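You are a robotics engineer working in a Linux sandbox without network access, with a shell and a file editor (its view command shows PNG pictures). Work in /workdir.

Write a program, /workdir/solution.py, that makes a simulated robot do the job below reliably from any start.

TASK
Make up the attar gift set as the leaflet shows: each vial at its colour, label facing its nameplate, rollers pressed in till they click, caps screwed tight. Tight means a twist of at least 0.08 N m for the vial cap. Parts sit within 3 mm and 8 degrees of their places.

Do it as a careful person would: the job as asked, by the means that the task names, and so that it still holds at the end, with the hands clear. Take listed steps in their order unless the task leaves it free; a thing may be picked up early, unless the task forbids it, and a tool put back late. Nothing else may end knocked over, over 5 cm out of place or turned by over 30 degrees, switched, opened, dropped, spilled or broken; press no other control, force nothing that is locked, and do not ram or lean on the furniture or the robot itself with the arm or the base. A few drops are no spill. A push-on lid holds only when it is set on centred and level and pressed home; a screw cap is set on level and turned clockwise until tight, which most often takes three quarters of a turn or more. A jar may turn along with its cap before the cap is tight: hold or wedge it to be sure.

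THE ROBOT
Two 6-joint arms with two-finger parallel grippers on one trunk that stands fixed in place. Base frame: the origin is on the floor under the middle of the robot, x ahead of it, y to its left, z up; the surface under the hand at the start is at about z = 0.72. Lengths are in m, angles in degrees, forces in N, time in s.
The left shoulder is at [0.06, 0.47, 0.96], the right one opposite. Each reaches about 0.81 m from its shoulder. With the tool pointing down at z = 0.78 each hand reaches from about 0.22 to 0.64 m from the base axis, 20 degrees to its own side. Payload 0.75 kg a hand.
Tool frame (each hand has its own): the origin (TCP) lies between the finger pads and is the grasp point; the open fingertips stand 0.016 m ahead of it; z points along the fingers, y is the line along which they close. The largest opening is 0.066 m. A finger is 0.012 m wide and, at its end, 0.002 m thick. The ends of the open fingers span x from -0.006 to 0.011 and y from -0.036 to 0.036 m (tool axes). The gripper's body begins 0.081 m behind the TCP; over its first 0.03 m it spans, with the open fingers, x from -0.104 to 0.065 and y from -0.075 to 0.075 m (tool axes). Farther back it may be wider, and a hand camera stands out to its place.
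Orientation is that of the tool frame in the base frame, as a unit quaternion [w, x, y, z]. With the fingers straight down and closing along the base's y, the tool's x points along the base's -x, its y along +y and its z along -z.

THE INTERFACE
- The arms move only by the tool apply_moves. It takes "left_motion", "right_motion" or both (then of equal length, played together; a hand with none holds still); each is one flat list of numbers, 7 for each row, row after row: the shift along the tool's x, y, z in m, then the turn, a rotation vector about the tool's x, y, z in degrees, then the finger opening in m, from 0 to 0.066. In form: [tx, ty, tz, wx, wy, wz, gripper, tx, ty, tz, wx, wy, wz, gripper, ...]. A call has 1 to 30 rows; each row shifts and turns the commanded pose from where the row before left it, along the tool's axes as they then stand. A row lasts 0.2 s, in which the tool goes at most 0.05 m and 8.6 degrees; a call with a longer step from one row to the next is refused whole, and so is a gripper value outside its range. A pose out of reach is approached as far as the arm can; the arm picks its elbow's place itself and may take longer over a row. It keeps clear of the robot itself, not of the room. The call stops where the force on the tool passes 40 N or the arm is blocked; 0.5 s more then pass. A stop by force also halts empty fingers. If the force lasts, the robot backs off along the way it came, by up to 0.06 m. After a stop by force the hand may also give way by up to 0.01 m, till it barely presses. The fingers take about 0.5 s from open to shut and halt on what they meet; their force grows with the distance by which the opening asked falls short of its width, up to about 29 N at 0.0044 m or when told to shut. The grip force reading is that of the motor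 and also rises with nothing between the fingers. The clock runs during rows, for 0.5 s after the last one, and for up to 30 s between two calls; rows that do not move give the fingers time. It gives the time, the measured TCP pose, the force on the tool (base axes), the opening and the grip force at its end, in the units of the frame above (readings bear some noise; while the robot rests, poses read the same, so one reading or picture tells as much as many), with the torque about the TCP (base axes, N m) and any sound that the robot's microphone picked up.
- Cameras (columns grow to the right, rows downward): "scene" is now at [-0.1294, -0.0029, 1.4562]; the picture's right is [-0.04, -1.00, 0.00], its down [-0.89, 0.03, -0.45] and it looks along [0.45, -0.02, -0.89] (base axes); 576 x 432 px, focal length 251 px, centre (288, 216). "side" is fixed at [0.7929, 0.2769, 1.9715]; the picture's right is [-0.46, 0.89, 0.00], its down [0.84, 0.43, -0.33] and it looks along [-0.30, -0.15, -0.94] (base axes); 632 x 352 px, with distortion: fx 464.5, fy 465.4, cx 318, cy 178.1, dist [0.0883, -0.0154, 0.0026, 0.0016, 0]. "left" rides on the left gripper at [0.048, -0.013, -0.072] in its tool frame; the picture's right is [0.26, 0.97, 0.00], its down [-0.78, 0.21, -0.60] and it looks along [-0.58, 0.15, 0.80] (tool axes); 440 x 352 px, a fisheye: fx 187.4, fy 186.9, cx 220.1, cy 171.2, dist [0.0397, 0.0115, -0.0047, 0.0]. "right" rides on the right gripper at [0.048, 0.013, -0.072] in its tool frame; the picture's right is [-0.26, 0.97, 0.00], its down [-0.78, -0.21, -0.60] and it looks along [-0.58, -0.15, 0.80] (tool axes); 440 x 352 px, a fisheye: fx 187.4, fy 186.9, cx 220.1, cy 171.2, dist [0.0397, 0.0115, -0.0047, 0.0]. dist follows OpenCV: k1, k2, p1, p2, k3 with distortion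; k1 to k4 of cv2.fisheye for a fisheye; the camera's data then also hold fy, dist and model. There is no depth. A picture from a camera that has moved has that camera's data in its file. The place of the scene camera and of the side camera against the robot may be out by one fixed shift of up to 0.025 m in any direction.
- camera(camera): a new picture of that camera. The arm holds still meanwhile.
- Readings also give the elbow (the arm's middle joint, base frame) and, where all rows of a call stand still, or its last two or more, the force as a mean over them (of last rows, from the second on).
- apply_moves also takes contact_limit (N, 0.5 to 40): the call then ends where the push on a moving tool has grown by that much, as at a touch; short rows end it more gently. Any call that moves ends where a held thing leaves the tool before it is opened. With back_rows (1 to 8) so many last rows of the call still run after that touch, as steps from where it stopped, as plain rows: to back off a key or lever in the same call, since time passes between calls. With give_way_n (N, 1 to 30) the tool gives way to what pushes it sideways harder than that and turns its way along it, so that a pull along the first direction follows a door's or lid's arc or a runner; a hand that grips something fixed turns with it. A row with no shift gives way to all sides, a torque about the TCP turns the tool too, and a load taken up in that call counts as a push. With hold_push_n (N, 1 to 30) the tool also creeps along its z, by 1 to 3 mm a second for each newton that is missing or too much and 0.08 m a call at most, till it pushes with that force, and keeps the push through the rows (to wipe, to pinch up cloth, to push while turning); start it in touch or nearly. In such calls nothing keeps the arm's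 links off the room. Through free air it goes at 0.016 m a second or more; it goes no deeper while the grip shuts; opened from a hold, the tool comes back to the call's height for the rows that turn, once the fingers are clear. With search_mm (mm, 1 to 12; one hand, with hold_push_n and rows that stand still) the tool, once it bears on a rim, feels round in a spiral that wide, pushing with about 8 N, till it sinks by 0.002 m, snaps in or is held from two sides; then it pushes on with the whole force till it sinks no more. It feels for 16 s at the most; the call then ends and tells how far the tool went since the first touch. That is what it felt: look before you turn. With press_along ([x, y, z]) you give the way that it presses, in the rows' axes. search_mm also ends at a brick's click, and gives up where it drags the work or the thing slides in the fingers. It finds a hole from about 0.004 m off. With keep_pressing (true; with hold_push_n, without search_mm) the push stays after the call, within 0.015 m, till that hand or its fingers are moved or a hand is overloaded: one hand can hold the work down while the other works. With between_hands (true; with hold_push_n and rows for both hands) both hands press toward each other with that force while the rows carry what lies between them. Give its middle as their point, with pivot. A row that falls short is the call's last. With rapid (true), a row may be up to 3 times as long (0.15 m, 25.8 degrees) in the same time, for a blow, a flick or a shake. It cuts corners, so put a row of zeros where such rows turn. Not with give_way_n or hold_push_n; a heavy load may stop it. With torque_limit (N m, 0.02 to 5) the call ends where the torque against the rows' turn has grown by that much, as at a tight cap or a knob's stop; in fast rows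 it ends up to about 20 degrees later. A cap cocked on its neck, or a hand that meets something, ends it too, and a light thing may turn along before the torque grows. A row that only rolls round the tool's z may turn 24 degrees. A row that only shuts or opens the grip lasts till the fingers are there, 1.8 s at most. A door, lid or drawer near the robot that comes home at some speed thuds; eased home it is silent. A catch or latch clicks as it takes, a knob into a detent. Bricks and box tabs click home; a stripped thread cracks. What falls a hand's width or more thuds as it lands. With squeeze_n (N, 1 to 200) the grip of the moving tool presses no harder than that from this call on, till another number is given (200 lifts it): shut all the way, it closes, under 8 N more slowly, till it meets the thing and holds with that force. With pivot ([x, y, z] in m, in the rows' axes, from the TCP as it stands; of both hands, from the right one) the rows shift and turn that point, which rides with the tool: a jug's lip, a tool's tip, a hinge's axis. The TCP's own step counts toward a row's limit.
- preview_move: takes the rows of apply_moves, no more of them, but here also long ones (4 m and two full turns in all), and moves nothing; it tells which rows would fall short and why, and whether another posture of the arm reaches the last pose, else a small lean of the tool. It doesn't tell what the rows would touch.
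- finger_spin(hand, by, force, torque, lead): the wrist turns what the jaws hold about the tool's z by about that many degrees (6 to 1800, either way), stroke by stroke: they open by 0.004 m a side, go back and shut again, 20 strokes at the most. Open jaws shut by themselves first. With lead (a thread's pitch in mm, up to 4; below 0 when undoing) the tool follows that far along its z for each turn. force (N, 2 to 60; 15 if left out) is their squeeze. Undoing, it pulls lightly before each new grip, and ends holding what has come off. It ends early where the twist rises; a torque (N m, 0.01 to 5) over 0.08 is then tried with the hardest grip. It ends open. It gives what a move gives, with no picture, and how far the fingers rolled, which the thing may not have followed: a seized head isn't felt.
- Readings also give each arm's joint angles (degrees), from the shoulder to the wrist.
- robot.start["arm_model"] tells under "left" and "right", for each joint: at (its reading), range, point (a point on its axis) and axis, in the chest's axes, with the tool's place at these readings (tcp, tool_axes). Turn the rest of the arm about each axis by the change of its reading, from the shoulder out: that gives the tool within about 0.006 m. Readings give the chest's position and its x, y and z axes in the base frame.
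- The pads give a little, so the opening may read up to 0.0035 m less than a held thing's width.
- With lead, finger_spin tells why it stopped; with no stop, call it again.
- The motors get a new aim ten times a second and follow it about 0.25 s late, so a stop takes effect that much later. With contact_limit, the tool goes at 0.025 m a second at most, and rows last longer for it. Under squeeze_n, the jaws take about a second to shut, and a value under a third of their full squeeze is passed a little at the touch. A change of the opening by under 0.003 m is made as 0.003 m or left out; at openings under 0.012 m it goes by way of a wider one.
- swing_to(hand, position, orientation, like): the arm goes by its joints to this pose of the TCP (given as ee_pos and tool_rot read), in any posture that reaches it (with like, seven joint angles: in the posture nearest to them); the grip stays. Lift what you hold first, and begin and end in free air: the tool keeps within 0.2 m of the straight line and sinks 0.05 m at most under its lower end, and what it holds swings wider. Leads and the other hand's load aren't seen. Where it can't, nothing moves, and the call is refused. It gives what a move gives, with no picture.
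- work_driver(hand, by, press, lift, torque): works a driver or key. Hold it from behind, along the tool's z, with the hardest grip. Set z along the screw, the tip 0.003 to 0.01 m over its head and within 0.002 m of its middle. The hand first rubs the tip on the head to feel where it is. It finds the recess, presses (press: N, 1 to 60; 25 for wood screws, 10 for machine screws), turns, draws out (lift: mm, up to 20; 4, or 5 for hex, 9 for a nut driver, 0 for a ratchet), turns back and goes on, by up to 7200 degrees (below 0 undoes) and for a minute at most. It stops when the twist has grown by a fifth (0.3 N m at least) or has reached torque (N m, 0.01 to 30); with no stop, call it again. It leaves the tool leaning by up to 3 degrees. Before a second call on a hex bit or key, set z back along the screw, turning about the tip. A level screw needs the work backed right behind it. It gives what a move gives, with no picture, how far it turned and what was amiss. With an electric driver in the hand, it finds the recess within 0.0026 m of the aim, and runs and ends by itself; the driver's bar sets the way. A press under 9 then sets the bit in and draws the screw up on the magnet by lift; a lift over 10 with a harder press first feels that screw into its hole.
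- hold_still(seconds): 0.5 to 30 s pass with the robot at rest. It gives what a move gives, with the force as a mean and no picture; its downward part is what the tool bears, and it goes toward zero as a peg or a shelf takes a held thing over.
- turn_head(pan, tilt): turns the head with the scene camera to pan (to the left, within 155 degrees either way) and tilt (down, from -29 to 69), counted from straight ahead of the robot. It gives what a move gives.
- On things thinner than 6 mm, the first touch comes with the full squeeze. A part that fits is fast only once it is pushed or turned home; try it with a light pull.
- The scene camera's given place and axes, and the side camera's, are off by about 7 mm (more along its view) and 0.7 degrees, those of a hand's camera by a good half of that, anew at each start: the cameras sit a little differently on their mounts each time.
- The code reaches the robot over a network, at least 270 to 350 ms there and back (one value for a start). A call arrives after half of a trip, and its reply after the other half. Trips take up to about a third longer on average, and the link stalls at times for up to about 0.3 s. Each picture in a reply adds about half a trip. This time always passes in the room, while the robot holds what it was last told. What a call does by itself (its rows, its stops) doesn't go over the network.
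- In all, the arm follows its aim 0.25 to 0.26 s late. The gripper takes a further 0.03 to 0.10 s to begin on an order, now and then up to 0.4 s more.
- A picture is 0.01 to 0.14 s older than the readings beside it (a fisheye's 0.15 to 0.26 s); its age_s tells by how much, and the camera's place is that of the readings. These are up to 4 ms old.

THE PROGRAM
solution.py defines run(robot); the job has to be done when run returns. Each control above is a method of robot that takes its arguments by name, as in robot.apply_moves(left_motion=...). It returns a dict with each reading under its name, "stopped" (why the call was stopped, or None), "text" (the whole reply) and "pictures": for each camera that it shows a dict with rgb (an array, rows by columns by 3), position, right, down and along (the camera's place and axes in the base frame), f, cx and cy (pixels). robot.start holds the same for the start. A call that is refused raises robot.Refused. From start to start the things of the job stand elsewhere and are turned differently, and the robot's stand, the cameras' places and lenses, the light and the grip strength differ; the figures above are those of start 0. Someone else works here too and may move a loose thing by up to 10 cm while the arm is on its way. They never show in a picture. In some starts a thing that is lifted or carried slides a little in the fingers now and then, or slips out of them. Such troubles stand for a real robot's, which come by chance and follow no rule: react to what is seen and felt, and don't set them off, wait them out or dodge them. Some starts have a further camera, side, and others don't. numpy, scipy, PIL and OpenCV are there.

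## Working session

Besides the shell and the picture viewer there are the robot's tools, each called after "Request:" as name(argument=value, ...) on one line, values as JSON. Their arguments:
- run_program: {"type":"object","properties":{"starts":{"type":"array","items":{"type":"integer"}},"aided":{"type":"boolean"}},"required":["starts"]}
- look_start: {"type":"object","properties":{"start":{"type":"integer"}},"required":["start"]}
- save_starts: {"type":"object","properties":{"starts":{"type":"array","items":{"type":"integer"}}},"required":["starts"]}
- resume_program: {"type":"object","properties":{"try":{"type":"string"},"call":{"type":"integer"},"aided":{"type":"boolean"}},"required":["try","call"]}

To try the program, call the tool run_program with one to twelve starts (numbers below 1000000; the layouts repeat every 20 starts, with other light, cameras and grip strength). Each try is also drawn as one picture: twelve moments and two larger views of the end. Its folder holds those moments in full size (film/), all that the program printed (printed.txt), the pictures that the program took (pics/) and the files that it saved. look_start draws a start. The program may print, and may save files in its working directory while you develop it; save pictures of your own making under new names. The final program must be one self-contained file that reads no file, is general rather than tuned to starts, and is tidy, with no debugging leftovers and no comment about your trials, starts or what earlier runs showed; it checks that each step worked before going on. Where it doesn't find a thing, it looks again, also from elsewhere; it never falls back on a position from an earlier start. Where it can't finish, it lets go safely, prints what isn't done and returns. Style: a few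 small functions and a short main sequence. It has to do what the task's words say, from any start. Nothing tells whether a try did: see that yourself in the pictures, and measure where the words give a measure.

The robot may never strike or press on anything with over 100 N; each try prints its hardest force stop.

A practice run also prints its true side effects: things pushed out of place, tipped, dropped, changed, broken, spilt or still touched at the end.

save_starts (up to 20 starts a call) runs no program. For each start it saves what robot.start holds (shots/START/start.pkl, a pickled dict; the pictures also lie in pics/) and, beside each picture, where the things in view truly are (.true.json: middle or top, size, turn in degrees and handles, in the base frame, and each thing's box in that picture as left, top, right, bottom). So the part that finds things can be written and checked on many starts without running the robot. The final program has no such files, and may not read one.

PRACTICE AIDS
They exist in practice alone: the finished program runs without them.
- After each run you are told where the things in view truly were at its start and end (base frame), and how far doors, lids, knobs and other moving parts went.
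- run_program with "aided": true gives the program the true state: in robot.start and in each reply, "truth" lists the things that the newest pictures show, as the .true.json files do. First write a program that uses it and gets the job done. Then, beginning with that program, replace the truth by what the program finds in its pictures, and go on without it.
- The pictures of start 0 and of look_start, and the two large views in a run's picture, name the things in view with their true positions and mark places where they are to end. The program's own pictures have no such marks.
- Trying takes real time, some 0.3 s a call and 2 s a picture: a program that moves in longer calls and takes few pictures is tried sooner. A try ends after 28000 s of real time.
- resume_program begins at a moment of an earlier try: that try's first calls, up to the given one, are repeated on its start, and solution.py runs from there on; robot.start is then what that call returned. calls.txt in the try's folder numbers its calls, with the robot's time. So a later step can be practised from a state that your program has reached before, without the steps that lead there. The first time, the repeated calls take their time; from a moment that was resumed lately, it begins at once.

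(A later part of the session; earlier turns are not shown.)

Request:
run_program(starts=[140,141,142,143,144,145,146,147,148,149])

```text
start 140: the program ran to its end; ended at 1611 s after 722 calls; force stops 0; side effects: none; picture: runs/069_start140/film.png
truly, at the start (base frame, m): attar gift stand middle [0.485, 0.003, 0.732], turned 151.0 degrees; rose attar vial middle [0.527, -0.17, 0.75], turned 91.0 degrees; jasmine attar vial middle [0.567, -0.124, 0.75], turned 30.0 degrees; khus attar vial middle [0.291, -0.124, 0.75], turned -87.0 degrees; roller plug middle [0.428, 0.218, 0.727], turned -162.0 degrees; vial cap middle [0.281, 0.079, 0.731], turned 138.0 degrees; roller plug middle [0.479, 0.336, 0.727], turned -47.0 degrees; vial cap middle [0.38, 0.214, 0.731], turned 80.0 degrees; roller plug middle [0.3, 0.26, 0.727], turned -111.0 degrees; vial cap middle [0.446, 0.422, 0.731], turned -178.0 degrees
truly, at the end (base frame, m): attar gift stand middle [0.335, -0.05, 0.732], turned -178.0 degrees; rose attar vial middle [0.391, -0.048, 0.758], turned -178.0 degrees; jasmine attar vial middle [0.335, -0.05, 0.758], turned 179.0 degrees; khus attar vial middle [0.279, -0.051, 0.758], turned 179.0 degrees; vial cap middle [0.391, -0.048, 0.791], turned 147.0 degrees; roller plug middle [0.279, -0.051, 0.791], turned 83.0 degrees; vial cap middle [0.279, -0.051, 0.791], turned -116.0 degrees; vial cap middle [0.335, -0.05, 0.791], turned -138.0 degrees; new dial middle [0.49, -0.49, 0.727], turned -90.0 degrees; knurled dome nut middle [0.42, -0.74, 0.784], turned -90.0 degrees; minute hand middle [0.44, -0.74, 0.774], turned -90.0 degrees; hour hand middle [0.432, -0.74, 0.765], turned -90.0 degrees; knurled ring nut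 middle [0.42, -0.74, 0.757], turned -90.0 degrees; stained dial middle [0.42, -0.74, 0.757], turned -90.0 degrees; onyx clock case middle [0.414, -0.74, 0.752], turned -90.0 degrees
The rose vial is finished.
The jasmine vial is finished.
The khus vial is finished.

start 141: the program ran to its end; ended at 1904 s after 865 calls; force stops 0; side effects: none; picture: runs/069_start141/film.png
truly, at the start (base frame, m): attar gift stand middle [0.475, 0.044, 0.732], turned -45.0 degrees; rose attar vial middle [0.51, -0.096, 0.75], turned -142.0 degrees; jasmine attar vial middle [0.462, -0.224, 0.75], turned -19.0 degrees; khus attar vial middle [0.478, -0.174, 0.75], turned 129.0 degrees; roller plug middle [0.6, 0.071, 0.727], turned -115.0 degrees; vial cap middle [0.272, 0.041, 0.731], turned 58.0 degrees; roller plug middle [0.572, 0.205, 0.727], turned -78.0 degrees; vial cap middle [0.306, 0.203, 0.731], turned 168.0 degrees; roller plug middle [0.372, 0.171, 0.727], turned 130.0 degrees; vial cap middle [0.368, 0.337, 0.731], turned 107.0 degrees
truly, at the end (base frame, m): attar gift stand middle [0.356, -0.02, 0.732], turned -90.0 degrees; rose attar vial middle [0.357, 0.035, 0.758], turned -92.0 degrees; jasmine attar vial middle [0.356, -0.02, 0.758], turned -92.0 degrees; khus attar vial middle [0.355, -0.076, 0.758], turned -93.0 degrees; roller plug middle [0.357, 0.035, 0.791], turned 60.0 degrees; vial cap middle [0.355, -0.076, 0.791], turned -168.0 degrees; roller plug middle [0.355, -0.076, 0.791], turned 58.0 degrees; vial cap middle [0.356, -0.02, 0.791], turned -89.0 degrees; roller plug middle [0.356, -0.02, 0.791], turned 101.0 degrees; vial cap middle [0.357, 0.035, 0.791], turned -153.0 degrees; new dial middle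 [0.49, -0.49, 0.727], turned -90.0 degrees; knurled dome nut middle [0.42, -0.74, 0.784], turned -90.0 degrees; minute hand middle [0.439, -0.74, 0.774], turned -90.0 degrees; hour hand middle [0.432, -0.74, 0.765], turned -90.0 degrees; knurled ring nut middle [0.42, -0.74, 0.757], turned -90.0 degrees; stained dial middle [0.42, -0.74, 0.757], turned -90.0 degrees
Setback: the cap is not where it was seen.
The rose vial is finished.
The jasmine vial is finished.
The khus vial is finished.

start 142: the program ran to its end; ended at 1924 s after 904 calls; force stops 0; side effects: none; picture: runs/069_start142/film.png
truly, at the start (base frame, m): attar gift stand middle [0.515, -0.023, 0.732], turned 20.0 degrees; rose attar vial middle [0.613, -0.146, 0.75], turned -65.0 degrees; jasmine attar vial middle [0.541, -0.142, 0.75], turned -63.0 degrees; khus attar vial middle [0.334, -0.106, 0.75], turned 146.0 degrees; roller plug middle [0.33, -0.003, 0.727], turned 86.0 degrees; vial cap middle [0.38, 0.089, 0.731], turned -49.0 degrees; roller plug middle [0.515, 0.103, 0.727], turned 74.0 degrees; vial cap middle [0.412, 0.213, 0.731], turned -153.0 degrees; roller plug middle [0.494, 0.246, 0.727], turned 146.0 degrees; vial cap middle [0.37, 0.142, 0.731], turned 70.0 degrees
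truly, at the end (base frame, m): attar gift stand middle [0.4, -0.034, 0.732], turned 93.0 degrees; rose attar vial middle [0.403, -0.09, 0.758], turned 91.0 degrees; jasmine attar vial middle [0.4, -0.033, 0.758], turned 93.0 degrees; khus attar vial middle [0.398, 0.022, 0.758], turned 94.0 degrees; vial cap middle [0.4, -0.033, 0.791], turned -120.0 degrees; vial cap middle [0.403, -0.09, 0.791], turned -26.0 degrees; vial cap middle [0.398, 0.022, 0.792], turned -117.0 degrees; new dial middle [0.54, -0.49, 0.727], turned -90.0 degrees; knurled dome nut middle [0.47, -0.74, 0.784], turned -90.0 degrees; minute hand middle [0.489, -0.74, 0.774], turned -90.0 degrees; hour hand middle [0.482, -0.74, 0.765], turned -90.0 degrees; knurled ring nut middle [0.47, -0.74, 0.757], turned -90.0 degrees; stained dial middle [0.47, -0.74, 0.757], turned -90.0 degrees; onyx clock case middle [0.464, -0.74, 0.752], turned -90.0 degrees
The rose vial is finished.
The jasmine vial is finished.
The khus vial is finished.

start 143: the program ran to its end; ended at 1685 s after 786 calls; force stops 0; side effects: none; picture: runs/069_start143/film.png
truly, at the start (base frame, m): attar gift stand middle [0.47, 0.029, 0.732], turned 16.0 degrees; rose attar vial middle [0.435, -0.089, 0.75], turned -83.0 degrees; jasmine attar vial middle [0.495, -0.102, 0.75], turned 66.0 degrees; khus attar vial middle [0.416, -0.166, 0.75], turned -28.0 degrees; roller plug middle [0.455, 0.365, 0.727], turned -12.0 degrees; vial cap middle [0.326, 0.075, 0.731], turned -139.0 degrees; roller plug middle [0.467, 0.265, 0.727], turned 133.0 degrees; vial cap middle [0.4, 0.196, 0.731], turned 109.0 degrees; roller plug middle [0.348, 0.274, 0.727], turned 137.0 degrees; vial cap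 middle [0.327, 0.204, 0.731], turned 90.0 degrees; knurled dome nut middle [0.42, -0.74, 0.784], turned -90.0 degrees; minute hand middle [0.439, -0.74, 0.774], turned -90.0 degrees; hour hand middle [0.432, -0.74, 0.765], turned -90.0 degrees; knurled ring nut middle [0.42, -0.74, 0.757], turned -90.0 degrees; stained dial middle [0.42, -0.74, 0.757], turned -90.0 degrees; onyx clock case middle [0.414, -0.74, 0.752], turned -90.0 degrees
truly, at the end (base frame, m): attar gift stand middle [0.347, -0.059, 0.732], turned 29.0 degrees; rose attar vial middle [0.298, -0.086, 0.758], turned 26.0 degrees; jasmine attar vial middle [0.347, -0.059, 0.758], turned 30.0 degrees; khus attar vial middle [0.396, -0.032, 0.758], turned 29.0 degrees; vial cap middle [0.298, -0.086, 0.791], turned -122.0 degrees; vial cap middle [0.347, -0.059, 0.792], turned -74.0 degrees; roller plug middle [0.396, -0.032, 0.791], turned 61.0 degrees; vial cap middle [0.396, -0.032, 0.791], turned -116.0 degrees; new dial middle [0.49, -0.49, 0.727], turned -90.0 degrees; knurled dome nut middle [0.42, -0.74, 0.784], turned -90.0 degrees; minute hand middle [0.439, -0.74, 0.774], turned -90.0 degrees; hour hand middle [0.432, -0.74, 0.765], turned -90.0 degrees; knurled ring nut middle [0.42, -0.74, 0.757], turned -90.0 degrees; stained dial middle [0.42, -0.74, 0.757], turned -90.0 degrees; onyx clock case middle [0.414, -0.74, 0.752], turned -90.0 degrees
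The rose vial is finished.
The jasmine vial is finished.
The khus vial is finished.

start 144: the program ran to its end; ended at 1778 s after 874 calls; force stops 0; side effects: none; picture: runs/069_start144/film.png
truly, at the start (base frame, m): attar gift stand middle [0.418, 0.071, 0.732], turned 106.0 degrees; rose attar vial middle [0.495, -0.154, 0.75], turned -127.0 degrees; jasmine attar vial middle [0.521, -0.228, 0.75], turned -134.0 degrees; khus attar vial middle [0.426, -0.205, 0.75], turned -69.0 degrees; roller plug middle [0.613, 0.187, 0.727], turned 75.0 degrees; vial cap middle [0.56, 0.116, 0.731], turned -116.0 degrees; roller plug middle [0.579, 0.233, 0.727], turned 65.0 degrees; vial cap middle [0.288, 0.205, 0.731], turned -103.0 degrees; roller plug middle [0.266, 0.145, 0.727], turned 78.0 degrees; vial cap middle [0.379, 0.225, 0.731], turned -125.0 degrees
truly, at the end (base frame, m): attar gift stand middle [0.326, -0.016, 0.732], turned 121.0 degrees; rose attar vial middle [0.354, -0.064, 0.758], turned 120.0 degrees; jasmine attar vial middle [0.326, -0.016, 0.758], turned 118.0 degrees; khus attar vial middle [0.298, 0.032, 0.758], turned 119.0 degrees; vial cap middle [0.326, -0.016, 0.792], turned -117.0 degrees; vial cap middle [0.354, -0.064, 0.791], turned -119.0 degrees; vial cap middle [0.298, 0.032, 0.791], turned -165.0 degrees; new dial middle [0.49, -0.49, 0.727], turned -90.0 degrees; knurled dome nut middle [0.42, -0.74, 0.784], turned -90.0 degrees; minute hand middle [0.439, -0.74, 0.774], turned -90.0 degrees; hour hand middle [0.432, -0.74, 0.765], turned -90.0 degrees; knurled ring nut middle [0.42, -0.74, 0.757], turned -90.0 degrees; stained dial middle [0.42, -0.74, 0.757], turned -90.0 degrees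; onyx clock case middle [0.414, -0.74, 0.752], turned -90.0 degrees
The rose vial is finished.
The jasmine vial is finished.
The khus vial is finished.

start 145: the program ran to its end; ended at 2213 s after 1037 calls; force stops 0; side effects: none; picture: runs/069_start145/film.png
truly, at the start (base frame, m): attar gift stand middle [0.519, 0.009, 0.732], turned 95.0 degrees; rose attar vial middle [0.502, -0.22, 0.75], turned -153.0 degrees; jasmine attar vial middle [0.563, -0.15, 0.75], turned 93.0 degrees; khus attar vial middle [0.369, -0.1, 0.75], turned -34.0 degrees; roller plug middle [0.307, 0.32, 0.727], turned -55.0 degrees; vial cap middle [0.468, 0.265, 0.731], turned 64.0 degrees; roller plug middle [0.604, 0.164, 0.727], turned -30.0 degrees; vial cap middle [0.458, 0.342, 0.731], turned -31.0 degrees; roller plug middle [0.523, 0.26, 0.727], turned -174.0 degrees; vial cap middle [0.6, 0.399, 0.731], turned 126.0 degrees
truly, at the end (base frame, m): attar gift stand middle [0.358, -0.025, 0.732], turned 79.0 degrees; rose attar vial middle [0.347, -0.08, 0.758], turned 79.0 degrees; jasmine attar vial middle [0.358, -0.025, 0.758], turned 77.0 degrees; khus attar vial middle [0.369, 0.03, 0.758], turned 78.0 degrees; vial cap middle [0.358, -0.025, 0.791], turned -129.0 degrees; vial cap middle [0.347, -0.08, 0.791], turned -116.0 degrees; vial cap middle [0.369, 0.03, 0.791], turned -114.0 degrees; new dial middle [0.54, -0.44, 0.727], turned -90.0 degrees; knurled dome nut middle [0.47, -0.69, 0.784], turned -90.0 degrees; minute hand middle [0.489, -0.69, 0.774], turned -90.0 degrees; hour hand middle [0.482, -0.69, 0.765], turned -90.0 degrees; knurled ring nut middle [0.47, -0.69, 0.757], turned -90.0 degrees; stained dial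 middle [0.47, -0.69, 0.757], turned -90.0 degrees; onyx clock case middle [0.464, -0.69, 0.752], turned -90.0 degrees
Setback: the roller is not where it was seen.
Setback: the roller is not where it was seen.
Setback: the roller is not where it was seen.
The rose vial is finished.
The jasmine vial is finished.
The khus vial is finished.

start 146: the program ran to its end; ended at 1883 s after 923 calls; force stops 0; side effects: none; picture: runs/069_start146/film.png
truly, at the start (base frame, m): attar gift stand middle [0.504, -0.09, 0.732], turned -27.0 degrees; rose attar vial middle [0.519, -0.312, 0.75], turned -47.0 degrees; jasmine attar vial middle [0.589, -0.197, 0.75], turned 29.0 degrees; khus attar vial middle [0.305, -0.122, 0.75], turned -130.0 degrees; roller plug middle [0.336, 0.088, 0.727], turned -84.0 degrees; vial cap middle [0.341, 0.143, 0.731], turned -57.0 degrees; roller plug middle [0.385, 0.209, 0.727], turned -103.0 degrees; vial cap middle [0.415, 0.153, 0.731], turned 71.0 degrees; roller plug middle [0.544, 0.009, 0.727], turned 32.0 degrees; vial cap middle [0.422, 0.279, 0.731], turned 176.0 degrees; new dial middle [0.49, -0.49, 0.727], turned -90.0 degrees; leaflet middle [0.749, -0.07, 0.853], turned -99.0 degrees
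truly, at the end (base frame, m): attar gift stand middle [0.344, -0.037, 0.732], turned -28.0 degrees; rose attar vial middle [0.294, -0.011, 0.758], turned -30.0 degrees; jasmine attar vial middle [0.344, -0.037, 0.758], turned -29.0 degrees; khus attar vial middle [0.393, -0.063, 0.758], turned -30.0 degrees; vial cap middle [0.294, -0.011, 0.791], turned -167.0 degrees; vial cap middle [0.344, -0.037, 0.791], turned -104.0 degrees; roller plug middle [0.393, -0.063, 0.791], turned -33.0 degrees; vial cap middle [0.393, -0.063, 0.792], turned -115.0 degrees; new dial middle [0.49, -0.49, 0.727], turned -90.0 degrees; knurled dome nut middle [0.42, -0.74, 0.784], turned -90.0 degrees; minute hand middle [0.44, -0.74, 0.774], turned -90.0 degrees; hour hand middle [0.432, -0.74, 0.765], turned -90.0 degrees; knurled ring nut middle [0.42, -0.74, 0.757], turned -90.0 degrees; stained dial middle [0.42, -0.74, 0.757], turned -90.0 degrees; onyx clock case middle [0.414, -0.74, 0.752], turned -90.0 degrees
Setback: the hand was stopped or lost what it held.
Setback: the hand was stopped or lost what it held.
The rose vial is finished.
The jasmine vial is finished.
The khus vial is finished.

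start 147: the program ran to its end; ended at 1958 s after 921 calls; force stops 0; side effects: none; picture: runs/069_start147/film.png
truly, at the start (base frame, m): attar gift stand middle [0.403, -0.008, 0.732], turned -180.0 degrees; rose attar vial middle [0.477, -0.293, 0.75], turned 173.0 degrees; jasmine attar vial middle [0.384, -0.173, 0.75], turned -121.0 degrees; khus attar vial middle [0.26, -0.127, 0.75], turned -56.0 degrees; roller plug middle [0.517, 0.098, 0.727], turned 145.0 degrees; vial cap middle [0.321, 0.139, 0.731], turned 136.0 degrees; vial cap middle [0.357, 0.078, 0.731], turned -29.0 degrees; roller plug middle [0.282, -0.001, 0.727], turned -122.0 degrees; vial cap middle [0.342, 0.284, 0.731], turned -42.0 degrees
truly, at the end (base frame, m): attar gift stand middle [0.383, -0.079, 0.732], turned 177.0 degrees; rose attar vial middle [0.439, -0.082, 0.758], turned 177.0 degrees; jasmine attar vial middle [0.383, -0.079, 0.758], turned 176.0 degrees; khus attar vial middle [0.327, -0.076, 0.758], turned 175.0 degrees; roller plug middle [0.383, -0.079, 0.791], turned 90.0 degrees; vial cap middle [0.383, -0.079, 0.791], turned 83.0 degrees; vial cap middle [0.327, -0.076, 0.791], turned -127.0 degrees; roller plug middle [0.327, -0.076, 0.791], turned 102.0 degrees; vial cap middle [0.439, -0.082, 0.792], turned -91.0 degrees; new dial middle [0.49, -0.49, 0.727], turned -90.0 degrees; knurled dome nut middle [0.42, -0.74, 0.784], turned -90.0 degrees; minute hand middle [0.439, -0.74, 0.774], turned -90.0 degrees; hour hand middle [0.432, -0.74, 0.765], turned -90.0 degrees; knurled ring nut middle [0.42, -0.74, 0.757], turned -90.0 degrees; stained dial middle [0.42, -0.74, 0.757], turned -90.0 degrees; onyx clock case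 middle [0.414, -0.74, 0.752], turned -90.0 degrees
Setback: the jasmine vial's neck is not where it should be.
The rose vial is finished.
The jasmine vial is finished.
The khus vial is finished.

start 148: the program ran to its end; ended at 1625 s after 768 calls; force stops 0; side effects: none; picture: runs/069_start148/film.png
truly, at the start (base frame, m): attar gift stand middle [0.482, 0.092, 0.732], turned -104.0 degrees; rose attar vial middle [0.436, -0.184, 0.75], turned -104.0 degrees; jasmine attar vial middle [0.484, -0.076, 0.75], turned -167.0 degrees; khus attar vial middle [0.325, -0.122, 0.75], turned -46.0 degrees; roller plug middle [0.247, 0.059, 0.727], turned 176.0 degrees; vial cap middle [0.326, 0.135, 0.731], turned -42.0 degrees; roller plug middle [0.391, 0.355, 0.727], turned -90.0 degrees; vial cap middle [0.235, 0.126, 0.731], turned -178.0 degrees; roller plug middle [0.294, -0.01, 0.727], turned -164.0 degrees; vial cap middle [0.314, 0.247, 0.731], turned 72.0 degrees
truly, at the end (base frame, m): attar gift stand middle [0.391, -0.035, 0.732], turned -75.0 degrees; rose attar vial middle [0.377, 0.019, 0.758], turned -76.0 degrees; jasmine attar vial middle [0.391, -0.035, 0.758], turned -76.0 degrees; khus attar vial middle [0.406, -0.088, 0.758], turned -76.0 degrees; vial cap middle [0.377, 0.019, 0.792], turned -118.0 degrees; vial cap middle [0.406, -0.088, 0.792], turned 81.0 degrees; vial cap middle [0.391, -0.035, 0.792], turned -72.0 degrees; new dial middle [0.44, -0.44, 0.727], turned -90.0 degrees; knurled dome nut middle [0.37, -0.69, 0.784], turned -90.0 degrees; minute hand middle [0.39, -0.69, 0.774], turned -90.0 degrees; hour hand middle [0.382, -0.69, 0.765], turned -90.0 degrees; knurled ring nut middle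 [0.37, -0.69, 0.757], turned -90.0 degrees; stained dial middle [0.37, -0.69, 0.757], turned -90.0 degrees; onyx clock case middle [0.364, -0.69, 0.752], turned -90.0 degrees; leaflet middle [0.719, -0.69, 0.853], turned -90.0 degrees
The rose vial is finished.
The jasmine vial is finished.
The khus vial is finished.

start 149: the program ran to its end; ended at 1757 s after 822 calls; force stops 0; side effects: none; picture: runs/069_start149/film.png
truly, at the start (base frame, m): attar gift stand middle [0.489, 0.013, 0.732], turned -86.0 degrees; rose attar vial middle [0.417, -0.181, 0.75], turned 142.0 degrees; jasmine attar vial middle [0.51, -0.17, 0.75], turned -44.0 degrees; khus attar vial middle [0.309, -0.157, 0.75], turned -20.0 degrees; roller plug middle [0.395, 0.138, 0.727], turned 102.0 degrees; vial cap middle [0.367, 0.057, 0.731], turned 4.0 degrees; roller plug middle [0.415, 0.22, 0.727], turned -123.0 degrees; vial cap middle [0.257, 0.138, 0.731], turned 104.0 degrees; roller plug middle [0.28, -0.045, 0.727], turned 39.0 degrees; vial cap middle [0.4, 0.317, 0.731], turned 41.0 degrees
truly, at the end (base frame, m): attar gift stand middle [0.356, -0.031, 0.732], turned -41.0 degrees; rose attar vial middle [0.313, 0.005, 0.758], turned -42.0 degrees; jasmine attar vial middle [0.356, -0.031, 0.758], turned -41.0 degrees; khus attar vial middle [0.398, -0.068, 0.758], turned -42.0 degrees; vial cap middle [0.398, -0.068, 0.791], turned -132.0 degrees; roller plug middle [0.398, -0.068, 0.791], turned 132.0 degrees; vial cap middle [0.356, -0.031, 0.791], turned -115.0 degrees; roller plug middle [0.356, -0.031, 0.791], turned -53.0 degrees; vial cap middle [0.313, 0.005, 0.791], turned -153.0 degrees; new dial middle [0.44, -0.49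, 0.727], turned -90.0 degrees; knurled dome nut middle [0.37, -0.74, 0.784], turned -90.0 degrees; minute hand middle [0.389, -0.74, 0.774], turned -90.0 degrees; hour hand middle [0.382, -0.74, 0.765], turned -90.0 degrees; knurled ring nut middle [0.37, -0.74, 0.757], turned -90.0 degrees; stained dial middle [0.37, -0.74, 0.757], turned -90.0 degrees; onyx clock case middle [0.364, -0.74, 0.752], turned -90.0 degrees
The rose vial is finished.
The jasmine vial is finished.
The khus vial is finished.
```

```bash
cd /workdir && md5sum solution.py runs/069_start146/solution.py; head -3 runs/069_start146/calls.txt | cut -c1-200; for s in 140 141 142 143 144 145 146 147 148 149; do echo "$s left:$(grep -a -c 'left the tool' runs/069_start$s/calls.txt) thud:$(grep -a -c thud runs/069_start$s/calls.txt) snap:$(grep -a -c snap runs/069_start$s/calls.txt)"; done; grep -a "left the tool" runs/069_start14*/calls.txt | cut -c1-220; python - <<'EOF'
import numpy as np
S={140:(.485,.003,151,.335,-.05,-178),141:(.475,.044,-45,.356,-.02,-90),142:(.515,-.023,20,.4,-.034,93),143:(.47,.029,16,.347,-.059,29),144:(.418,.071,106,.326,-.016,121),145:(.519,.009,95,.358,-.025,79),146:(.504,-.09,-27,.344,-.037,-28),147:(.403,-.008,-180,.383,-.079,177),148:(.482,.092,-104,.391,-.035,-75),149:(.489,.013,-86,.356,-.031,-41)}
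print([(k,round(100*float(np.hypot(v[0]-v[3],v[1]-v[4]))),abs((v[5]-v[2]+180)%360-180)) for k,v in S.items()])
EOF
```

```text
47d7cef74e435c1f2b1525e5102af18f  solution.py
47d7cef74e435c1f2b1525e5102af18f  runs/069_start146/solution.py
1 2.7 s apply_moves
2 6.2 s apply_moves
3 10.0 s apply_moves
140 left:0 thud:0 snap:0
141 left:0 thud:0 snap:0
142 left:0 thud:0 snap:0
143 left:0 thud:0 snap:0
144 left:0 thud:0 snap:0
145 left:0 thud:0 snap:0
146 left:0 thud:0 snap:0
147 left:0 thud:0 snap:0
148 left:0 thud:0 snap:0
149 left:0 thud:0 snap:0
[(140, 16, 31), (141, 14, 45), (142, 12, 73), (143, 15, 13), (144, 13, 15), (145, 16, 16), (146, 17, 1), (147, 7, 3), (148, 16, 29), (149, 14, 45)]
```

View /workdir/runs/069_start146/film.png

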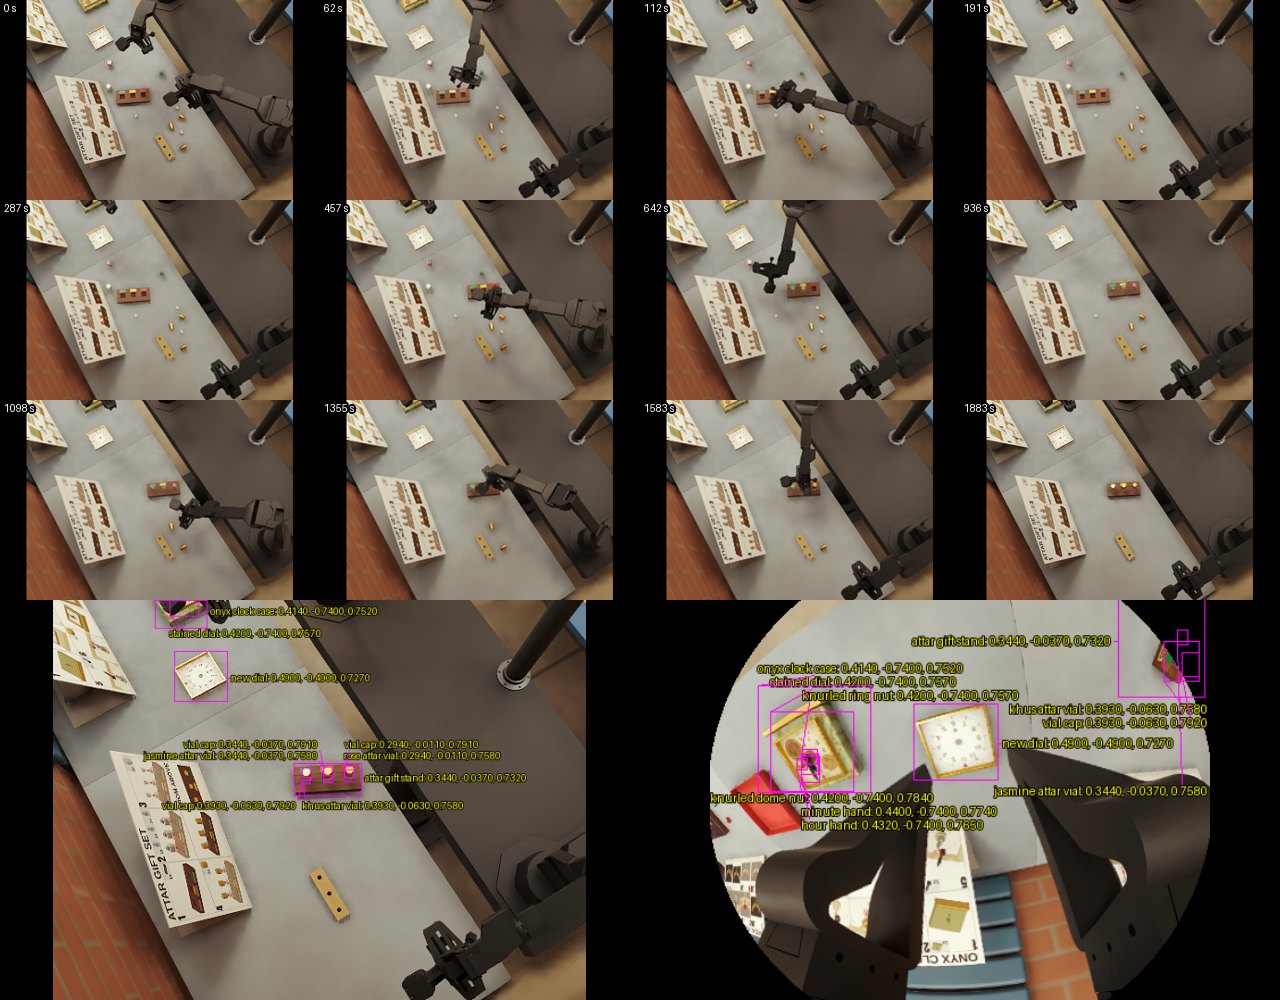

